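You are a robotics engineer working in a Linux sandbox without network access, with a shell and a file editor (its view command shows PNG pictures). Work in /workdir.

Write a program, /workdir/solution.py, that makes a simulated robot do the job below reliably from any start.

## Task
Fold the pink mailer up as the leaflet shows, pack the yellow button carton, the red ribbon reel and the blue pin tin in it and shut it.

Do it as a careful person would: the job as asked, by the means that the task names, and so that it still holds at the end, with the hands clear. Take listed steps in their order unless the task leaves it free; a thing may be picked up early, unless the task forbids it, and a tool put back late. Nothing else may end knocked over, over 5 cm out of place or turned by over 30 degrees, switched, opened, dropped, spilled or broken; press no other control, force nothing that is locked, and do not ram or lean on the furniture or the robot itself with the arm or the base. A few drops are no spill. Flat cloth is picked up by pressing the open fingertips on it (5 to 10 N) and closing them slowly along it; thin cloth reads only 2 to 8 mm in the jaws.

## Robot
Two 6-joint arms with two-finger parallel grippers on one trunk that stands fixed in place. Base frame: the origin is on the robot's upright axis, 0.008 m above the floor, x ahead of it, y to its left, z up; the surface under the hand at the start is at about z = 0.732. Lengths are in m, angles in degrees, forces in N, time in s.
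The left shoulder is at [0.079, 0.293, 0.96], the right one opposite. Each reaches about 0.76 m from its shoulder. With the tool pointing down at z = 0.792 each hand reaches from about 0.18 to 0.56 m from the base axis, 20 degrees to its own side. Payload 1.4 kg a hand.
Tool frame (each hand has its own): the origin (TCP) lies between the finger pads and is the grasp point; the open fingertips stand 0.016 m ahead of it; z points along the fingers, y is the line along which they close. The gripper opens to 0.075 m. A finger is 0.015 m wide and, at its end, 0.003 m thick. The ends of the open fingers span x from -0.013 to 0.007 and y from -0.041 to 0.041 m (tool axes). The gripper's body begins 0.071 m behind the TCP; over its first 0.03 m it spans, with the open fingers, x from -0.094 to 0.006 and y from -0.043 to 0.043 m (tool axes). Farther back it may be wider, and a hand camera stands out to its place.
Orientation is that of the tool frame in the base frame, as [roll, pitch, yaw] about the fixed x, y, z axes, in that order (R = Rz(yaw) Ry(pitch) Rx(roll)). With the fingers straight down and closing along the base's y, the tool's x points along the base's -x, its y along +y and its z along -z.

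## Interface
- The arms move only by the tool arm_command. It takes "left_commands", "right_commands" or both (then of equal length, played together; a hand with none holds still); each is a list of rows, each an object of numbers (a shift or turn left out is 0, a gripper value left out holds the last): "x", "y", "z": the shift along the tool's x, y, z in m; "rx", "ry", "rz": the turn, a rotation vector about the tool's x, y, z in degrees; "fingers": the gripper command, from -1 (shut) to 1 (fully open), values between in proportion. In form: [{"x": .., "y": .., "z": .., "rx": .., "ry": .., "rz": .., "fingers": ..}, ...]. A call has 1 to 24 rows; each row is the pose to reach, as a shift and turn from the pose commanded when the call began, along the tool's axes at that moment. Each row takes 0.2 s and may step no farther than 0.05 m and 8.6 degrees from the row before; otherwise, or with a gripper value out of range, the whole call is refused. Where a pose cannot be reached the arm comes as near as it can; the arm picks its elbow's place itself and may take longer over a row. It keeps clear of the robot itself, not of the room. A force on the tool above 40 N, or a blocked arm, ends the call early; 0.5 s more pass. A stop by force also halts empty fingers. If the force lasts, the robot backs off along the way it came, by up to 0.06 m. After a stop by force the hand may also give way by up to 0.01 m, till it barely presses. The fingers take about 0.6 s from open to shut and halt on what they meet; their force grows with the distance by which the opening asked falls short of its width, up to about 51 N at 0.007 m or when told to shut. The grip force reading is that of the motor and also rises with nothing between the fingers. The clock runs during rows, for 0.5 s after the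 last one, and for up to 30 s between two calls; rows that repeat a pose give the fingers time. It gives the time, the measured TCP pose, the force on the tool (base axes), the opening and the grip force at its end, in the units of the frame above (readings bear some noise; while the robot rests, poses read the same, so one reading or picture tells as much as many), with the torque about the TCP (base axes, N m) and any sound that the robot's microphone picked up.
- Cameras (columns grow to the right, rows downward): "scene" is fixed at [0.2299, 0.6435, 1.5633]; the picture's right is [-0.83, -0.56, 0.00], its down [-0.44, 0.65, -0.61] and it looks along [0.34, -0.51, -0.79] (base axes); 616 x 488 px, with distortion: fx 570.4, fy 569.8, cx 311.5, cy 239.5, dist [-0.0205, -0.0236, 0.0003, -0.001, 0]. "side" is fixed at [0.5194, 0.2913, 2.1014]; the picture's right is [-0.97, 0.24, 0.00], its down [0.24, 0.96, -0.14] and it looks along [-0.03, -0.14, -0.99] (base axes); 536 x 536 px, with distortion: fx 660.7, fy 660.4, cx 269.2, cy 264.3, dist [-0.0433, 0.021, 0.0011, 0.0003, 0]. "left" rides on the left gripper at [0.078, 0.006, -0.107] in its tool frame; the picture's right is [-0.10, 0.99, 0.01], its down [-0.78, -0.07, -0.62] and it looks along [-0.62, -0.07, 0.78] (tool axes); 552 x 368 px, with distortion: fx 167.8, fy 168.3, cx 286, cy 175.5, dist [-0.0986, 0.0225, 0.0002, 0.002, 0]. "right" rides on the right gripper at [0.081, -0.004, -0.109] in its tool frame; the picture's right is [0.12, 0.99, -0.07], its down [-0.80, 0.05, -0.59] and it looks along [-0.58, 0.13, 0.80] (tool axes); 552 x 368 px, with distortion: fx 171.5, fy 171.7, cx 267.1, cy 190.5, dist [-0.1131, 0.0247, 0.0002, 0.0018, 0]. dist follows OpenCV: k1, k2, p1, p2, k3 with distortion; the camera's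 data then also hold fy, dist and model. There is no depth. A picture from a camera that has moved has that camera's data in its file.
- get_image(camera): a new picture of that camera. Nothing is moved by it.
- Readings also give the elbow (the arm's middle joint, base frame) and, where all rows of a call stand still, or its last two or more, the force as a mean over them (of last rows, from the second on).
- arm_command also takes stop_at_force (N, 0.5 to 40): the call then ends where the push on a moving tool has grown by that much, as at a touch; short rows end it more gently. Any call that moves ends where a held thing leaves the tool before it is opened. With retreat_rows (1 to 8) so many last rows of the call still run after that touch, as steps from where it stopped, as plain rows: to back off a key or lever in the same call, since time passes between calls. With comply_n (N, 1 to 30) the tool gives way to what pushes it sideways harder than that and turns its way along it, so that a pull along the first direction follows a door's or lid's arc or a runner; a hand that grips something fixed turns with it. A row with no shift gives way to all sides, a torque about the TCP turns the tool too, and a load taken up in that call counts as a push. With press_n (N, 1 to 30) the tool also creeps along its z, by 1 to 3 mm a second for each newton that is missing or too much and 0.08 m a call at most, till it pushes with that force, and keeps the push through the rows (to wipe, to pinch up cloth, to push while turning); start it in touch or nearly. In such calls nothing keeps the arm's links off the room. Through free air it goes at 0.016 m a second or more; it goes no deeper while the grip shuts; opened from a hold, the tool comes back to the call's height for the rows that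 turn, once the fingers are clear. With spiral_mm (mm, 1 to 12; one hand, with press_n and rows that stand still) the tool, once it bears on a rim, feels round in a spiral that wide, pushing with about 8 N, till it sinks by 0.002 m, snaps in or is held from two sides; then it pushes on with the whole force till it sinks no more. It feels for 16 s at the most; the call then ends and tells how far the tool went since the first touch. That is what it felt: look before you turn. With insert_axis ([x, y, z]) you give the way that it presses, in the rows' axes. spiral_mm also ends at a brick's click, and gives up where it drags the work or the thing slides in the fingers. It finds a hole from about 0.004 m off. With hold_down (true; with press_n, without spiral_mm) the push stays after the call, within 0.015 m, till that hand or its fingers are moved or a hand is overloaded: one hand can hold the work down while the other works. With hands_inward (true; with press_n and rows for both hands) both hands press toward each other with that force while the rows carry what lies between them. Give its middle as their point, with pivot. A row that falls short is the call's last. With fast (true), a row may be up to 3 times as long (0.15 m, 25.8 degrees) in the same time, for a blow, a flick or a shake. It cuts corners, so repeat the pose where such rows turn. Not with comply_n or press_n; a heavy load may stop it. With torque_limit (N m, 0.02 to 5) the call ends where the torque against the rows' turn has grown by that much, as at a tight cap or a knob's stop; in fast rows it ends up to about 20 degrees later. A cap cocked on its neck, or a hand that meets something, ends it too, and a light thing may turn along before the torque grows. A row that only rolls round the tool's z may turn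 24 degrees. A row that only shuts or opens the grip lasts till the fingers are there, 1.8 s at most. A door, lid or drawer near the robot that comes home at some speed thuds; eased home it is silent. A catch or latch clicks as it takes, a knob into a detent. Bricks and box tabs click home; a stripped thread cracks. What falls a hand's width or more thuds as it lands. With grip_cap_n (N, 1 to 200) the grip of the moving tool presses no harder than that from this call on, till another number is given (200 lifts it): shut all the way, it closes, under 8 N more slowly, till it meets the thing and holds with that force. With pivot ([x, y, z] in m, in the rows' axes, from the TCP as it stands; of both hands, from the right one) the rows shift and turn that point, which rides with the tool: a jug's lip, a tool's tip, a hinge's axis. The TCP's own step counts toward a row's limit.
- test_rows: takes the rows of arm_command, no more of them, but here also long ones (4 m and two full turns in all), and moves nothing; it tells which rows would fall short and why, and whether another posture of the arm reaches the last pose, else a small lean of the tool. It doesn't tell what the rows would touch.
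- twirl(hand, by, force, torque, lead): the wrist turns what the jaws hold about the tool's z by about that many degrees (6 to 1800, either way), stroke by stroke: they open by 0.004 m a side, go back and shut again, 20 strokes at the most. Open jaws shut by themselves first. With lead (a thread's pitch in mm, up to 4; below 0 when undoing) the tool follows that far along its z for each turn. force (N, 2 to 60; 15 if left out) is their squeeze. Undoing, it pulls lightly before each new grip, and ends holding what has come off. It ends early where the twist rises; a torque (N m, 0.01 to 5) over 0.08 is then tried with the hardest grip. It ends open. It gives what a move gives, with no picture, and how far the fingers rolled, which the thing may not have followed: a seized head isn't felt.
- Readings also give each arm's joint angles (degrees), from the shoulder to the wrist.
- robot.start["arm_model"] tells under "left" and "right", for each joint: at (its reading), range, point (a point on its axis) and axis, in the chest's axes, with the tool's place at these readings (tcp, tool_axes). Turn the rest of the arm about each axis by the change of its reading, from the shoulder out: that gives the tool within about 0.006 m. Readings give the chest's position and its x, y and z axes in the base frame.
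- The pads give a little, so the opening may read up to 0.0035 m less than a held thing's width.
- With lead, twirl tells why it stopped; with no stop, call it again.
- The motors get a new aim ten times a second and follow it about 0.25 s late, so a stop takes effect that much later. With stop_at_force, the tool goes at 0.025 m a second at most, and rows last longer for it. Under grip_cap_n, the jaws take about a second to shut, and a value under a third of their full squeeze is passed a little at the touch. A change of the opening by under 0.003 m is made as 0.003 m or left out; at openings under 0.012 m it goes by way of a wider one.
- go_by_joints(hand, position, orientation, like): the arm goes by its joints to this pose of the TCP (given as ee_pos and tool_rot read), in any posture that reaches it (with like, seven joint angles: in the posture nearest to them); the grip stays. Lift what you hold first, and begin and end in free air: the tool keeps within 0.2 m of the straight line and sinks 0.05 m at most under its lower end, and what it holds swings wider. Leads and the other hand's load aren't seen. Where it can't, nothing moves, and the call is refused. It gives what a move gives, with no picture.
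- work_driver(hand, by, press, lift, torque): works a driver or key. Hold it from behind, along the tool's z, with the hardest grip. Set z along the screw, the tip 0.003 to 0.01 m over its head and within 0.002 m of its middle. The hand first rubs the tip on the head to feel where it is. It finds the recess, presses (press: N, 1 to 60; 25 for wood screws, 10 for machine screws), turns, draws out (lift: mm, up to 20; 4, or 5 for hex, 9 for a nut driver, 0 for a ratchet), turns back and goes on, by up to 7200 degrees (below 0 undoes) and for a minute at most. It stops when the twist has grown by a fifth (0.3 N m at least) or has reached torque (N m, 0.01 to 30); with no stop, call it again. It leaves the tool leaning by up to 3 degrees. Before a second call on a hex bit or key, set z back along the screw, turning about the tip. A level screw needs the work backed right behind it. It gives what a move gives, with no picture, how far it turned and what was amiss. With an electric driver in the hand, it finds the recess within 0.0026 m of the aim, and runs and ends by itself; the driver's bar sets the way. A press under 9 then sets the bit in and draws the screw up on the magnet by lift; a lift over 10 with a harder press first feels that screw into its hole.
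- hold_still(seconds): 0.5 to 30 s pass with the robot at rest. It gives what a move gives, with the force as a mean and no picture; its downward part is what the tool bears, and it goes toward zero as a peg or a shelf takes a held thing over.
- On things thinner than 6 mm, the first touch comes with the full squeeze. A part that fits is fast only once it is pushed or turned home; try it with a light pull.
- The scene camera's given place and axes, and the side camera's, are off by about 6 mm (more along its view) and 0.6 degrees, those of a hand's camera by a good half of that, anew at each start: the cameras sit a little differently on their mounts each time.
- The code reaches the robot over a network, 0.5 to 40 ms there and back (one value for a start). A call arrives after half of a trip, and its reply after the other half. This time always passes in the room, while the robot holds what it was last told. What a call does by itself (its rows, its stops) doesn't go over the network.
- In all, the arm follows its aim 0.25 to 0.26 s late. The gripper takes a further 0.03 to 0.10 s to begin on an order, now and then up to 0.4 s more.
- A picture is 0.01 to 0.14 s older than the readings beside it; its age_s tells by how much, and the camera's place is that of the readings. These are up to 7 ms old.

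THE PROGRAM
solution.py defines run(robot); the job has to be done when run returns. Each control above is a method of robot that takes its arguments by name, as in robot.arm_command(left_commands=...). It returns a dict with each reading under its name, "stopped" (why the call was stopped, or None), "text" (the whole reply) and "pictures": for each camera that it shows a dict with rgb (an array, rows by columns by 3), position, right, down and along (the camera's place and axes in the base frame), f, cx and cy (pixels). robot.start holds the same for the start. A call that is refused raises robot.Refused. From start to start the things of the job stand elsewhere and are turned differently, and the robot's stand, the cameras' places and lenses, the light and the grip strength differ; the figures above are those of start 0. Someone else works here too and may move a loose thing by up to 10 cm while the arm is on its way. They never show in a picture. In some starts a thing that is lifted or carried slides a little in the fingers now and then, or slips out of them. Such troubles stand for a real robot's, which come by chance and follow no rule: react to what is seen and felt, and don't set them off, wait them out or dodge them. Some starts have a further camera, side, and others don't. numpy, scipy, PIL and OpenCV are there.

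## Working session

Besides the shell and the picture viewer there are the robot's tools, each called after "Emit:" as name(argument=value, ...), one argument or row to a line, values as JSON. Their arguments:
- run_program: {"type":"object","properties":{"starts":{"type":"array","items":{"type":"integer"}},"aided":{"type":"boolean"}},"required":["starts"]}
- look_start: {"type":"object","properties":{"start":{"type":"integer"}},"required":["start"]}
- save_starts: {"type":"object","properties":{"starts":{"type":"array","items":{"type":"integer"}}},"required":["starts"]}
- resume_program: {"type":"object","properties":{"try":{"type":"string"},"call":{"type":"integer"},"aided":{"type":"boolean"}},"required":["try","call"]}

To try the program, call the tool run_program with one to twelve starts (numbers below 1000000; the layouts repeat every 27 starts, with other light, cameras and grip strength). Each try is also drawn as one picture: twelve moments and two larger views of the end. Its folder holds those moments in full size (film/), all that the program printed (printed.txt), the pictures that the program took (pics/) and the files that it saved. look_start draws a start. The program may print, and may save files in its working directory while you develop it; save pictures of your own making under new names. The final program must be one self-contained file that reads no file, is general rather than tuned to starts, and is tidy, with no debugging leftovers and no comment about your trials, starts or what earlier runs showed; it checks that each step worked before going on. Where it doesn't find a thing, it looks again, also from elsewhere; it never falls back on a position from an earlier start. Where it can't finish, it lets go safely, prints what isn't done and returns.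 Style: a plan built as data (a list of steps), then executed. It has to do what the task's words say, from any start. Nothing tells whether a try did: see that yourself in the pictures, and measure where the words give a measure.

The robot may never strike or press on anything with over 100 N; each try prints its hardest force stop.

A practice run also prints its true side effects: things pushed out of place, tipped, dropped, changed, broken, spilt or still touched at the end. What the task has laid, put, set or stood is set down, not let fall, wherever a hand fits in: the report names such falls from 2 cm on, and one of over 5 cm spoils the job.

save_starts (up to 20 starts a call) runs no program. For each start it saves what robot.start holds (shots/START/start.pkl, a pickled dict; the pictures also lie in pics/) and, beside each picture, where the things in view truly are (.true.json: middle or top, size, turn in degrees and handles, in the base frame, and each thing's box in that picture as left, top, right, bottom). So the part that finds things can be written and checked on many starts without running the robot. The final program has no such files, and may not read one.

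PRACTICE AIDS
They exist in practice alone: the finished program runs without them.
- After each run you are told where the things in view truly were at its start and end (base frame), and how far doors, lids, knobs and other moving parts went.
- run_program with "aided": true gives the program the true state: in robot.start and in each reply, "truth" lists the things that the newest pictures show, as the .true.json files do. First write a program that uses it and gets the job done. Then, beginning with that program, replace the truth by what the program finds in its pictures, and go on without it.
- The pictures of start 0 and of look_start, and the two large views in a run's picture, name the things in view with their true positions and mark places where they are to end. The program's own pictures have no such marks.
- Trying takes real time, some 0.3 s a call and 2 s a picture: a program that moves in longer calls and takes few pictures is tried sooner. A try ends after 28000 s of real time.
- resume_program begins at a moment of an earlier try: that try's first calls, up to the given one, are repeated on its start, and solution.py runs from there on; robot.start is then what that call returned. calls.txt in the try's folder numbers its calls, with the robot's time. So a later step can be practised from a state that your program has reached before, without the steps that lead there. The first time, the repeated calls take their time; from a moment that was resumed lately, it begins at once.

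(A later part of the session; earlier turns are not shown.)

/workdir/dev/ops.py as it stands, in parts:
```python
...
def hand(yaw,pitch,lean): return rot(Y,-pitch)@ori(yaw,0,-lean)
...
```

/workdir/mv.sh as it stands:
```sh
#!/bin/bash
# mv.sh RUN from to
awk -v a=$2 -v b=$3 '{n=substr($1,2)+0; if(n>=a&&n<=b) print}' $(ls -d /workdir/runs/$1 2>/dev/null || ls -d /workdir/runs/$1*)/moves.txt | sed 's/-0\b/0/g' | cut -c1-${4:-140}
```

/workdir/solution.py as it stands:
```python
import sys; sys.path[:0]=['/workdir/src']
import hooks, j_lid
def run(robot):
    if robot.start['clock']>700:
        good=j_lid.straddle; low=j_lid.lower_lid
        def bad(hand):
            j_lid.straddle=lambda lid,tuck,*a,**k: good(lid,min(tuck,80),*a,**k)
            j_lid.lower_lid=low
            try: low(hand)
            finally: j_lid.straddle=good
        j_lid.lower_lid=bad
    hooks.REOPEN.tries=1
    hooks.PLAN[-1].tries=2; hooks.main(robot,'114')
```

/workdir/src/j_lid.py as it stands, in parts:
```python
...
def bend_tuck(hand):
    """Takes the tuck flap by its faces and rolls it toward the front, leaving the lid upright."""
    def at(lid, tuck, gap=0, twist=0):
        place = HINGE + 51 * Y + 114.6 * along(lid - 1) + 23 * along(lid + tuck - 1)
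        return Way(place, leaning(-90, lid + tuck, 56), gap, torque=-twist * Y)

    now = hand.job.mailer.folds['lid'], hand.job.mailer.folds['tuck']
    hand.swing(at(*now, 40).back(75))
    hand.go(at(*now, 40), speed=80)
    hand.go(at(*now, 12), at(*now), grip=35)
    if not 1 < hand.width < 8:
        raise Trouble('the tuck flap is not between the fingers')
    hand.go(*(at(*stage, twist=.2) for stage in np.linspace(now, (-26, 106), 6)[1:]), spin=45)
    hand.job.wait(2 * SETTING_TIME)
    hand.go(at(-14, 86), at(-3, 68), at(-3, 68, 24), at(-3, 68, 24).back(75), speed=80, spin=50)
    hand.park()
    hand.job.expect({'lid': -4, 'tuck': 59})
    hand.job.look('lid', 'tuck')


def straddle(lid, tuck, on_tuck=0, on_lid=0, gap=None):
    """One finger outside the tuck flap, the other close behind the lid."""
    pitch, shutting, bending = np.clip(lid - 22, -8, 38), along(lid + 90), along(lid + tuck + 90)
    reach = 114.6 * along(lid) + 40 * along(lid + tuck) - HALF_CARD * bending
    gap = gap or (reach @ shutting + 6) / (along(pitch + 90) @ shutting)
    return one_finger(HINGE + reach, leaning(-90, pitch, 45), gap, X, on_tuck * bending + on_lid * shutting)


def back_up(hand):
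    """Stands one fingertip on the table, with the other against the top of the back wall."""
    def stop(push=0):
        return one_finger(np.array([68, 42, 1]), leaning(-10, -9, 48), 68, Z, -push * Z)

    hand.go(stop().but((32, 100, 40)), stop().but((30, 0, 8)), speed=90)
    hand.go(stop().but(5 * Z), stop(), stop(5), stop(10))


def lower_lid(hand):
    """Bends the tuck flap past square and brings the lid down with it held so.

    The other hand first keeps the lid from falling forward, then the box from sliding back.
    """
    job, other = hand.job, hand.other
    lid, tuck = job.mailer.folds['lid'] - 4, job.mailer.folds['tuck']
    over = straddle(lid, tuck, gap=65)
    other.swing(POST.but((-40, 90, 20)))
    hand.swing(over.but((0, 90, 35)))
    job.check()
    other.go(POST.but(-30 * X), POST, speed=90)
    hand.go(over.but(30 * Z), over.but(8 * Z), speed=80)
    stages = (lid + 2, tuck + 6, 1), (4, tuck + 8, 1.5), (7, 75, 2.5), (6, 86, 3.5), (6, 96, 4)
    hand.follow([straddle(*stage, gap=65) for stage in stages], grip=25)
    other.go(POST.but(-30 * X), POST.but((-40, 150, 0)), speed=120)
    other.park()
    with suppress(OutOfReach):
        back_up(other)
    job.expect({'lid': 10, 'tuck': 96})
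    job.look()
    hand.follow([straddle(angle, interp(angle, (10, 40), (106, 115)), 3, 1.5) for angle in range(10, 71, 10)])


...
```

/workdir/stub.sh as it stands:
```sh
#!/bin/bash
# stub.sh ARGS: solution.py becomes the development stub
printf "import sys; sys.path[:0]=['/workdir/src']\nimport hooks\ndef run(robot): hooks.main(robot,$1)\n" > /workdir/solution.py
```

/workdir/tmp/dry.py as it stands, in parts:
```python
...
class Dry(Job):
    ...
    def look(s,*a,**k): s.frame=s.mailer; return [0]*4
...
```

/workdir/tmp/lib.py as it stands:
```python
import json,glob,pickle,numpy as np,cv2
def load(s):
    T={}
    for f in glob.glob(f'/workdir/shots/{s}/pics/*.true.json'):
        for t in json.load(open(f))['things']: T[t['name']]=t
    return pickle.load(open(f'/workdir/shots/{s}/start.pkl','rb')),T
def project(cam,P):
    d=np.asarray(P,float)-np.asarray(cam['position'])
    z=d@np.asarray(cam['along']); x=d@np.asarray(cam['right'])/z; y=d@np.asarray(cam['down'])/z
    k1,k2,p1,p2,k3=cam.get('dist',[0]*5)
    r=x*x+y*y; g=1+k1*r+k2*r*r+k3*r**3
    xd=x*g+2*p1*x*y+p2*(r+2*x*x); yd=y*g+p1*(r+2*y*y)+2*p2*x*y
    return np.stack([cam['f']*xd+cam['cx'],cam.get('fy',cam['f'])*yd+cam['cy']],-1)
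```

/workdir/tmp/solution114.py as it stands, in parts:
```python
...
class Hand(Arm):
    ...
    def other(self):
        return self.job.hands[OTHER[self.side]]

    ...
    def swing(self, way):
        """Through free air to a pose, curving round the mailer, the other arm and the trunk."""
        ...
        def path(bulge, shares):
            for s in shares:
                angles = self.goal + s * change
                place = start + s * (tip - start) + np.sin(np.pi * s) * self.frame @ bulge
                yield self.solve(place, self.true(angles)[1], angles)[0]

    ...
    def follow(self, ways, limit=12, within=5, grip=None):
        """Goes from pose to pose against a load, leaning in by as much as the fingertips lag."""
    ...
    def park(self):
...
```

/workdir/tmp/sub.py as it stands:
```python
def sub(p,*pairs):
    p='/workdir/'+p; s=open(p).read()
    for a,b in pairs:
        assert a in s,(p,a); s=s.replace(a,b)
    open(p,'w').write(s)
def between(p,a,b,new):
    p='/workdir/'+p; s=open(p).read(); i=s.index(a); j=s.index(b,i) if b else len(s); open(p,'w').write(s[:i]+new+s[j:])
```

```bash
cd /workdir && tail -n +9 runs/129_start37/log.txt | cut -c1-140; ./mv.sh 129 1170 1600 | grep -E "lower_lid|back_up|shut_lid" | tail -n +14 | cut -c1-100
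```

```text
#1174 886s   look q0.83 2.0,1.8,-0.1
#1212 913s   look q0.63 0.1,0.6,-0.6 tuck 92/76
#1256 956s   look q0.89 -0.8,1.9,-0.3 Rwing 97/90
#1256 956s [27] shut_lid right FAIL the lid gapes 376,101,2 lid=54 tuck=50
#1260 956s   look q0.88 -0.6,1.9,-0.3 Lwing 99/89 Rwing 104/90
#1266 962s   look q0.90 -2.0,1.6,-0.5 Lwing 97/89 Rwing 103/90
#1276 966s   look q0.86 -3.1,0.8,-0.4 front 97/91 Lwing 98/90 Rwing 102/90
#1293 994s   look q0.81 1.9,3.6,-0.6 Rwing 96/90
#1293 994s [] raise_lid right ok 379,102,1 lid=-9
#1303 1001s   look q0.86 2.9,1.8,-0.5
#1338 1036s [26] bend_tuck left ok 380,96,1 lid=-1 tuck=59
#1348 1043s   look q0.83 2.5,2.2,-0.1
#1386 1070s   look q0.44 -3.4,0.9,-0.9 tuck 95/63
#1448 1120s   look q0.83 -0.9,1.6,0.4 Lwing 97/89
#1448 1120s [27] shut_lid right FAIL the lid crease stands at 60 degrees 315,97,-12 lid=55 tuck=48
#1452 1120s   look q0.82 -0.8,1.6,0.3 Lwing 99/89
#1452 1120s GAVE UP
#1452 1120s end real 826 cpu 30
#1206 back_up:71 l 93,19,35 e-3,-1,0 f0,0,0 g68 c0,0,0,0 
#1208 back_up:72 l 66,22,23 e0,2,-3 f0,0,-9 g68 c-1,0,0,0 
#1214 lower_lid:96 r 15,6,171 e-7,1,-3 f0,0,-1 g47 c0,-1,0,1 lid=11 tuck=82
#1216 lower_lid:96 r 19,5,175 e-3,0,1 f0,0,-2 g47 c0,-1,0,1 lid=9
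#1218 lower_lid:96 r 8,5,168 e3,0,3 f0,0,-2 g47 c0,-1,0,1 lid=15 tuck=85
#1220 lower_lid:96 r -9,5,156 e3,0,3 f1,0,-3 g47 c0,-1,0,1 lid=25
#1222 lower_lid:96 r -27,5,139 e0,0,-1 f1,0,-2 g47 c0,-1,0,1 lid=36
#1224 lower_lid:96 r -39,5,122 e0,0,-2 f1,0,-1 g47 c0,-1,0,1 lid=47
#1226 lower_lid:96 r -47,5,105 e0,0,-1 f1,0,-1 g47 c0,-1,0,1 lid=56
#1228 lower_lid:96 r -45,4,91 e4,-1,6 f3,-2,-1 g54 c0,-1,0,1 lid=61 tuck=91
#1230 lower_lid:96 r -46,3,90 e3,-2,6 f4,-3,-1 g54 c0,-1,0,1 
#1232 lower_lid:96 r -49,4,86 e0,-1,1 f4,-3,0 g54 c0,-1,0,1 lid=65 tuck=86
#1234 shut_lid:142 r -57,7,76 e-4,2,-2 f-1,0,-2 g72 c0,-1,0,1 lid=79 tuck=59
#1236 shut_lid:143 l 67,21,25 e1,-2,3 f0,0,0 g68 c0,-1,0,1 
#1238 shut_lid:143 l 75,60,109 e3,1,3 f-1,0,-1 g68 c-4,0,0,1 
#1240 shut_lid:143 l -3,190,130 e-3,0,0 f1,-1,0 g0 c-4,0,0,1 
#1242 shut_lid:145 r -63,8,67 e0,3,-5 f-2,0,-2 g72 c-5,-2,0,1 lid=86 tuck=51
#1244 shut_lid:145 r -64,2,64 e5,-3,3 f-1,1,-5 g72 c-5,-2,0,1 tuck=47
#1246 shut_lid:145 r -64,4,61 e5,-1,-1 f-1,3,-10 g72 c-5,-2,0,1 
#1249 shut_lid:147 r -35,95,172 e0,0,-1 f0,0,1 g72 c-5,-2,0,1 lid=54
#1251 shut_lid:148 r 0,191,129 e0,1,-1 f0,0,0 g29 c-5,-2,0,1 
#1350 lower_lid:83 l -54,121,170 e0,1,0 f0,-2,0 g0 c-3,-2,0,0 
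#1352 lower_lid:84 r 63,93,232 e0,-2,1 f0,1,0 g64 c-3,-2,0,0 
#1358 lower_lid:86 l -16,31,148 e-2,1,-2 f0,0,0 g0 c-1,0,0,0 
#1360 lower_lid:87 r 59,5,203 e-4,0,-1 f1,0,0 g64 c-1,0,0,0 
#1362 lower_lid:89 r 52,7,185 e-4,2,-7 f0,1,0 g64 c-1,0,0,0 lid=9
#1364 lower_lid:89 r 57,3,194 e1,-2,2 f0,1,-1 g64 c-1,0,0,0 lid=3
#1366 lower_lid:89 r 44,8,186 e-1,3,-2 f0,0,-1 g64 c0,0,0,-1 lid=10
#1368 lower_lid:89 r 41,3,183 e3,-2,4 f0,0,-2 g64 c0,0,0,-1 tuck=66
#1370 lower_lid:89 r 40,4,173 e1,-1,0 f1,1,-3 g64 c1,0,0,-1 tuck=80
#1372 lower_lid:89 r 38,7,161 e-1,2,-5 f1,1,-3 g64 c1,0,0,-1 lid=14 tuck=97
#1374 lower_lid:89 r 41,5,164 e1,0,-2 f1,1,-3 g64 c2,1,0,-1 tuck=93
#1376 lower_lid:90 l -52,182,150 e2,2,0 f-1,1,0 g0 c2,1,0,-1 tuck=89
#1378 lower_lid:91 l 0,191,129 e0,1,-1 f0,-1,0 g0 c2,1,0,-1 
#1380 back_up:71 l 92,20,34 e-4,0,0 f0,0,0 g68 c2,1,0,-1 
#1382 back_up:72 l 70,22,23 e3,2,-3 f-1,0,-9 g67 c2,1,0,-1 lid=24 tuck=63
#1388 lower_lid:96 r 26,11,147 e0,6,-10 f0,0,0 g47 c-11,-3,0,-3 lid=30 tuck=59
#1390 lower_lid:96 r 27,10,151 e1,5,-6 f-1,0,0 g47 c-16,-1,0,-4 lid=26
#1392 lower_lid:96 r 25,6,153 e-1,1,-4 f-1,0,1 g47 c-19,0,0,-4 
#1394 lower_lid:96 r 12,3,151 e1,-2,5 f0,0,0 g47 c-23,0,0,-6 lid=30
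#1396 lower_lid:96 r 14,3,149 e3,-2,3 f0,1,0 g47 c-23,0,0,-6 
#1398 lower_lid:96 r 0,5,139 e1,0,4 f0,0,-1 g47 c-33,0,0,-9 lid=35
#1400 lower_lid:96 r -6,2,129 e5,-3,7 f0,0,-1 g47 c-33,0,0,-9 lid=44
#1402 lower_lid:96 r -5,2,129 e6,-3,7 f0,1,-1 g47 c-33,0,0,-9 
#1404 lower_lid:96 r -6,3,127 e5,-2,5 f-1,1,-1 g47 c-33,-1,0,-9 
#1406 lower_lid:96 r -9,3,126 e2,-2,3 f-1,1,-1 g47 c-35,-1,0,-9 
#1408 lower_lid:96 r -22,2,112 e-2,-3,2 f0,1,-1 g47 c-35,-1,0,-9 lid=61
#1410 lower_lid:96 r -27,1,99 e0,-4,4 f0,1,-1 g47 c-35,-1,0,-9 lid=73
#1412 lower_lid:96 r -27,1,100 e0,-4,5 f1,1,-1 g47 c-35,-1,0,-9 
#1414 lower_lid:96 r -26,3,99 e1,-2,4 f2,0,-1 g47 c-35,-1,0,-9 
#1416 lower_lid:96 r -26,3,98 e1,-2,3 f2,0,-1 g47 c-35,-1,0,-9 
#1418 lower_lid:96 r -26,4,84 e0,-1,6 f3,-1,-5 g51 c-35,0,0,-9 lid=86 tuck=54
#1420 lower_lid:96 r -25,2,85 e1,-3,7 f4,-2,-5 g51 c-34,1,0,-9 
#1422 lower_lid:96 r -26,1,85 e1,-4,7 f4,-3,-5 g51 c-34,1,0,-9 
#1424 lower_lid:96 r -26,1,84 e1,-4,6 f5,-3,-6 g51 c-34,1,0,-9 
#1426 shut_lid:142 r -63,8,70 e-10,3,-8 f-2,1,-5 g72 c-59,-6,0,-11 tuck=49
#1428 shut_lid:143 l 70,21,25 e1,-1,2 f0,0,0 g68 c-60,-6,0,-11 
#1430 shut_lid:143 l 76,60,108 e3,1,3 f0,0,-1 g68 c-60,-6,0,-11 
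#1432 shut_lid:143 l -2,189,130 e-2,-1,0 f1,0,0 g0 c-61,-7,0,-11 
#1434 shut_lid:145 r -65,8,68 e-3,3,-4 f-2,-1,-3 g72 c-61,-6,0,-11 tuck=45
#1436 shut_lid:145 r -73,-3,67 e-4,-8,6 f0,2,-6 g72 c-62,-5,0,-11 
#1438 shut_lid:145 r -77,-1,64 e-8,-6,3 f-1,3,-11 g72 c-62,-5,0,-11 tuck=41
#1441 shut_lid:147 r -35,95,173 e0,0,0 f0,0,0 g72 c-62,-5,0,-11 lid=55 tuck=48
#1443 shut_lid:148 r -2,191,128 e-2,1,-2 f0,1,1 g29 c-62,-5,0,-11 
```

```bash
cd /workdir && python3 - <<'E'
import sys,re; sys.path[:0]=['tmp']
from sub import *
sub('src/j_lid.py',
("""    hand.go(stop().but((32, 100, 40)), stop().but((30, 0, 8)), speed=90)
""","""    hand.swing(stop().but((32, 120, 50)))
    hand.go(stop().but((30, 0, 8)), speed=100)
"""),
("""(6, 86, 3.5), (6, 96, 4)
    hand.follow([straddle(*stage, gap=65) for stage in stages], grip=25)
""","""(6, 86, 3.5), (6, 96, 4), (5, 106, 4)
    hand.follow([straddle(*stage, gap=65) for stage in stages] + [straddle(3, 115, 3.5, gap=50)], grip=25)
"""),
("""    other.park()
    with suppress(OutOfReach):""","""    with suppress(OutOfReach):"""),
("{'lid': 10, 'tuck': 96}","{'lid': 5, 'tuck': 116}"),
("straddle(angle, interp(angle, (10, 40), (106, 115)), 3, 1.5)","straddle(angle, 115, 3, 1.5)"))
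E
OMP_NUM_THREADS=1 python3 tmp/dry.py 26 28 "[(385,100,3),(393,12,-3),(417,150,5),(386,14,-8)]"
```

```text
{26: 'bend_tuck', 27: 'shut_lid'}
(385, 100, 3) 27:lLidBody@73+4
(393, 12, -3) 27:rLidArm@20+9,lLidBody@73+4
(417, 150, 5) 27:rJ@85-10,rJ@88-16,rJ@90-12,rLidBody@90+9,lLidBody@73+4
(386, 14, -8) 27:lJ4@71-14,lLidBody@73+4
```

Emit:
resume_program(
  try="114_start37",
  call=1023,
  aided=true,
)

```text
start 37: the program ran to its end; ended at 1128 s after 447 calls; force stops 0; side effects: none; picture: runs/130_start37/film.png
truly, at the start (base frame, m): pink mailer middle [0.402, 0.138, 0.749], turned -104.0 degrees; yellow button carton middle [0.51, -0.096, 0.764], turned 128.0 degrees; pink mailer inside top [0.406, 0.137, 0.75], turned -104.0 degrees; red ribbon reel middle [0.338, -0.173, 0.764], turned 88.0 degrees; blue pin tin middle [0.409, -0.143, 0.764], turned 123.0 degrees; pink mailer front wall middle [0.314, 0.16, 0.749], turned to 0.0 degrees (shut 90.0, open 0.0); pink mailer right front ear middle [0.288, 0.047, 0.749], turned to -0.0 degrees (shut 90.0, open 0.0); pink mailer right outer wall middle [0.372, 0.017, 0.749], turned to -0.0 degrees (shut 90.0, open 0.0); pink mailer right wall top middle [0.364, -0.017, 0.749], turned to 0.0 degrees (shut 90.0, open 0.0); pink mailer left front ear middle [0.343, 0.272, 0.749], turned to -0.0 degrees (shut 90.0, open 0.0); pink mailer right inner wall middle [0.355, -0.05, 0.749], turned to 0.0 degrees (shut 90.0, open 0.0); pink mailer back wall middle [0.49, 0.116, 0.749], turned to -0.0 degrees (shut 90.0, open 0.0); pink mailer left outer wall middle [0.432, 0.259, 0.749], turned to -0.0 degrees (shut 90.0, open 0.0); pink mailer right back ear middle [0.461, 0.004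, 0.749], turned to 0.0 degrees (shut 90.0, open 0.0); pink mailer left wall top middle [0.441, 0.293, 0.749], turned to 0.0 degrees (shut 90.0, open 0.0); pink mailer left back ear middle [0.517, 0.229, 0.749], turned to 0.0 degrees (shut 90.0, open 0.0)
truly, at the end (base frame, m): pink mailer right wall top middle [0.389, 0.013, 0.811], turned to 93.0 degrees (shut 90.0, open 0.0); pink mailer left wall top middle [0.386, 0.194, 0.811], turned to 92.6 degrees (shut 90.0, open 0.0); pink mailer right outer wall middle [0.389, 0.01, 0.78], turned to 89.6 degrees (shut 90.0, open 0.0); notions board middle [0.421, -0.147, 0.752], turned -62.0 degrees; pink mailer right lid wing middle [0.389, 0.021, 0.786], turned to 89.3 degrees (shut 90.0, open 0.0); pink mailer right inner wall middle [0.389, 0.017, 0.78], turned to 86.4 degrees (shut 90.0, open 0.0); pink mailer left outer wall middle [0.386, 0.197, 0.78], turned to 89.6 degrees (shut 90.0, open 0.0); pink mailer left lid wing middle [0.387, 0.185, 0.786], turned to 90.6 degrees (shut 90.0, open 0.0); pink mailer left inner wall middle [0.386, 0.19, 0.78], turned to 86.8 degrees (shut 90.0, open 0.0); pink mailer lid middle [0.388, 0.103, 0.809], turned to 91.5 degrees (shut 90.0, open 0.0); pink mailer front wall middle [0.328, 0.103, 0.78], turned to 89.4 degrees (shut 90.0, open 0.0); pink mailer back wall middle [0.446, 0.104, 0.78], turned to 90.8 degrees (shut 90.0, open 0.0); small yellow t-shirt middle [0.381, 0.651, 0.782], its own corners (two of the hem, then the upper outer ends) [[0.35, 0.637, 0.76], [0.376, 0.633, 0.753], [0.446, 0.57, 0.752], [0.345, 0.749, 0.753]], the middle of its top edge [0.423, 0.672, 0.753], 21% lying open; open mailing box middle [0.65, 0.548, 0.809], turned -137.0 degrees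; washing tub middle [0.38, 0.653, 0.792], turned -85.0 degrees; mailer leaflet middle [0.81, 0.156, 0.88], turned -90.0 degrees
truly, parts that move: pink mailer front wall turns from 90 (shut) to 0 (open) degrees: 0 at the start, 0 to 91.2 on the way, 89.4 at the end; pink mailer right front ear turns from 90 (shut) to 0 (open) degrees: -0 at the start, -0 to 89.5 on the way, 89.5 at the end; pink mailer right outer wall turns from 90 (shut) to 0 (open) degrees: -0 at the start, -0 to 89.6 on the way, 89.6 at the end; pink mailer right wall top turns from 90 (shut) to 0 (open) degrees: 0 at the start, 0 to 93.1 on the way, 93 at the end; pink mailer left front ear turns from 90 (shut) to 0 (open) degrees: -0 at the start, -0 to 89.5 on the way, 89.5 at the end; pink mailer right inner wall turns from 90 (shut) to 0 (open) degrees: 0 at the start, 0 to 86.4 on the way, 86.4 at the end; pink mailer back wall turns from 90 (shut) to 0 (open) degrees: -0 at the start, -0 to 91.2 on the way, 90.8 at the end; pink mailer left outer wall turns from 90 (shut) to 0 (open) degrees: -0 at the start, -0 to 90.4 on the way, 89.6 at the end
shut the lid: the lid gapes
```

```bash
cd /workdir && tail -n +18 runs/130_start37/log.txt | cut -c1-140; ./mv.sh 130 1345 1600 | grep -E "lower_lid|back_up|shut_lid" | cut -c1-100
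```

```text
#1299 997s [] raise_lid right ok 378,102,2 lid=-9
#1309 1004s   look q0.86 3.2,2.2,0.4
#1344 1040s [26] bend_tuck left ok 378,96,2 lid=-2 tuck=59
#1354 1047s   look q0.81 2.7,2.6,-0.2
#1410 1080s   look q0.38 -6.8,0.0,-1.0 lid 6/23 tuck 116/88
#1462 1128s   look q0.87 2.9,2.4,-0.2 lid 101/92
#1462 1128s [27] shut_lid right ok 386,92,1 lid=92 tuck=88
#1462 1128s end real 839 cpu 25
#1356 lower_lid:84 l -55,121,169 e-1,1,-1 f0,-1,1 g0 c-3,-2,0,0 
#1358 lower_lid:85 r 65,94,233 e0,-1,2 f0,0,0 g64 c-3,-2,0,0 
#1364 lower_lid:87 l -16,33,148 e-2,3,-2 f0,-3,0 g0 c-1,-1,0,0 
#1366 lower_lid:88 r 66,2,208 e1,-3,4 f0,1,-1 g64 c-1,-1,0,0 
#1368 lower_lid:90 r 53,7,186 e-5,2,-5 f0,0,0 g64 c-1,-1,0,0 lid=8
#1370 lower_lid:90 r 56,8,186 e-2,3,-5 f0,0,0 g64 c-1,-1,0,0 
#1372 lower_lid:90 r 58,3,194 e0,-2,3 f0,0,0 g64 c-1,-1,0,0 lid=3
#1374 lower_lid:90 r 47,6,187 e1,1,0 f0,0,-1 g64 c0,-1,0,0 lid=9
#1376 lower_lid:90 r 45,4,186 e7,-1,6 f-1,-1,-3 g64 c0,-1,0,0 
#1378 lower_lid:90 r 41,5,179 e3,0,0 f-1,0,-2 g64 c1,0,0,-1 tuck=70
#1380 lower_lid:90 r 38,5,166 e-2,0,-7 f0,1,-1 g64 c2,0,0,-2 lid=13 tuck=89
#1382 lower_lid:90 r 37,6,167 e-2,1,-6 f0,1,-1 g64 c2,0,0,-2 
#1384 lower_lid:90 r 38,8,168 e-1,3,-4 f0,0,-1 g64 c2,0,0,-2 tuck=86
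#1386 lower_lid:90 r 37,6,169 e-2,1,-4 f0,1,0 g64 c2,0,0,-2 
#1388 lower_lid:90 r 42,3,170 e2,-2,4 f0,0,-1 g64 c2,0,0,-2 
#1390 lower_lid:90 r 42,3,169 e2,-2,3 f0,0,-1 g64 c2,0,0,-2 
#1392 lower_lid:90 r 49,3,170 e6,-2,10 f1,-1,-3 g64 c2,0,0,-2 
#1394 lower_lid:90 r 47,3,166 e3,-2,6 f0,-1,-3 g64 c2,0,0,-2 tuck=91
#1396 lower_lid:90 r 42,6,157 e-2,1,-3 f0,0,-2 g64 c14,-3,0,-5 lid=22
#1398 lower_lid:90 r 38,7,155 e-4,2,-2 f1,0,-2 g50 c25,-4,0,-4 lid=27 tuck=86
#1400 lower_lid:91 l -53,181,149 e1,1,-1 f-1,1,1 g0 c25,-4,0,-3 
#1402 back_up:71 l 99,141,75 e1,2,-2 f0,-1,0 g68 c25,-4,0,-3 
#1404 back_up:72 l 94,21,31 e-2,1,-4 f0,0,1 g68 c25,-4,0,-3 
#1406 back_up:73 l 82,20,23 e16,1,-3 f-3,0,-7 g67 c15,-3,0,-3 lid=23
#1412 lower_lid:96 r 15,2,152 e-12,-3,1 f1,1,-2 g44 c7,0,0,1 lid=30 tuck=83
#1414 lower_lid:96 r 15,1,152 e-13,-4,1 f3,2,-3 g44 c7,0,0,1 
#1416 lower_lid:96 r 31,1,164 e3,-4,13 f2,0,-5 g44 c7,0,0,1 lid=20
#1418 lower_lid:96 r 27,2,154 e-1,-3,3 f1,1,-4 g44 c7,0,0,1 lid=24 tuck=100
#1420 lower_lid:96 r 9,6,142 e-5,1,-1 f3,1,-4 g48 c7,-2,0,3 lid=37 tuck=93
#1422 lower_lid:96 r -2,7,130 e-3,2,-3 f3,0,-3 g48 c7,-2,0,3 lid=46 tuck=96
#1424 lower_lid:96 r -14,7,116 e-3,2,-6 f5,1,-2 g48 c7,-2,0,3 lid=56
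#1426 lower_lid:96 r -13,6,119 e-2,1,-3 f5,1,-2 g48 c7,-2,0,3 
#1428 lower_lid:96 r -19,7,111 e2,2,2 f6,-2,-4 g48 c7,-2,0,3 lid=60 tuck=101
#1430 lower_lid:96 r -23,3,100 e4,-2,5 f4,0,-4 g48 c7,-2,0,3 tuck=108
#1432 lower_lid:96 r -21,6,99 e6,1,4 f5,-2,-2 g48 c8,-4,0,5 tuck=112
#1434 lower_lid:96 r -21,7,98 e6,2,3 f5,-4,-1 g48 c8,-4,0,5 
#1436 lower_lid:96 r -23,7,96 e4,2,1 f3,-1,-2 g48 c8,-4,0,5 tuck=108
#1438 lower_lid:96 r -25,6,77 e2,1,-1 f3,0,-2 g51 c8,-4,0,5 lid=70
#1440 shut_lid:142 r -55,13,69 e-2,8,-8 f0,0,-2 g72 c3,-7,0,4 lid=84 tuck=95
#1442 shut_lid:143 l 74,27,26 e1,-2,2 f0,0,0 g68 c3,-7,0,4 
#1444 shut_lid:143 l 76,65,112 e3,-1,5 f-1,0,-1 g68 c2,-6,0,4 
#1446 shut_lid:143 l -2,190,129 e-2,0,-1 f0,-1,0 g0 c2,-6,0,4 
#1448 shut_lid:145 r -65,15,60 e-3,10,-11 f-1,0,-2 g72 c-4,-7,0,3 lid=91 tuck=88
#1450 shut_lid:145 r -66,12,58 e3,7,-3 f-1,-1,-7 g72 c-4,-5,0,3 
#1452 shut_lid:145 r -67,13,55 e2,8,-6 f-1,0,-12 g72 c-4,-5,0,3 
#1455 shut_lid:147 r -35,94,172 e0,-1,-1 f0,1,0 g72 c-4,-5,0,3 
#1457 shut_lid:148 r 0,191,128 e0,1,-2 f0,0,1 g25 c-4,-5,0,3 
```

```bash
cd /workdir && python3 - <<'E'
import sys,re; sys.path[:0]=['tmp']
from sub import *
sub('src/j_lid.py',
("""116})
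    job.look()
""","""116})
    job.look('lid', 'tuck')
"""))
E
./stub.sh "tries=4"; cat solution.py; sed -n 64,100p src/j_lid.py; df -h /workdir | tail -1
```

```text
import sys; sys.path[:0]=['/workdir/src']
import hooks
def run(robot): hooks.main(robot,tries=4)


def back_up(hand):
    """Stands one fingertip on the table, with the other against the top of the back wall."""
    def stop(push=0):
        return one_finger(np.array([68, 42, 1]), leaning(-10, -9, 48), 68, Z, -push * Z)

    hand.swing(stop().but((32, 120, 50)))
    hand.go(stop().but((30, 0, 8)), speed=100)
    hand.go(stop().but(5 * Z), stop(), stop(5), stop(10))


def lower_lid(hand):
    """Bends the tuck flap past square and brings the lid down with it held so.

    The other hand first keeps the lid from falling forward, then the box from sliding back.
    """
    job, other = hand.job, hand.other
    lid, tuck = job.mailer.folds['lid'] - 4, job.mailer.folds['tuck']
    over = straddle(lid, tuck, gap=65)
    other.swing(POST.but((-40, 90, 20)))
    hand.swing(over.but((0, 90, 35)))
    job.check()
    other.go(POST.but(-30 * X), POST, speed=90)
    hand.go(over.but(30 * Z), over.but(8 * Z), speed=80)
    stages = (lid + 2, tuck + 6, 1), (4, tuck + 8, 1.5), (7, 75, 2.5), (6, 86, 3.5), (6, 96, 4), (5, 106, 4)
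    hand.follow([straddle(*stage, gap=65) for stage in stages] + [straddle(3, 115, 3.5, gap=50)], grip=25)
    other.go(POST.but(-30 * X), POST.but((-40, 150, 0)), speed=120)
    with suppress(OutOfReach):
        back_up(other)
    job.expect({'lid': 5, 'tuck': 116})
    job.look('lid', 'tuck')
    hand.follow([straddle(angle, 115, 3, 1.5) for angle in range(10, 71, 10)])


def raise_lid(hand):
    """Lifts a lid whose tuck flap has missed the box, with the fingertips under that flap."""
/dev/vda        252G   11G   71G  13% /
```

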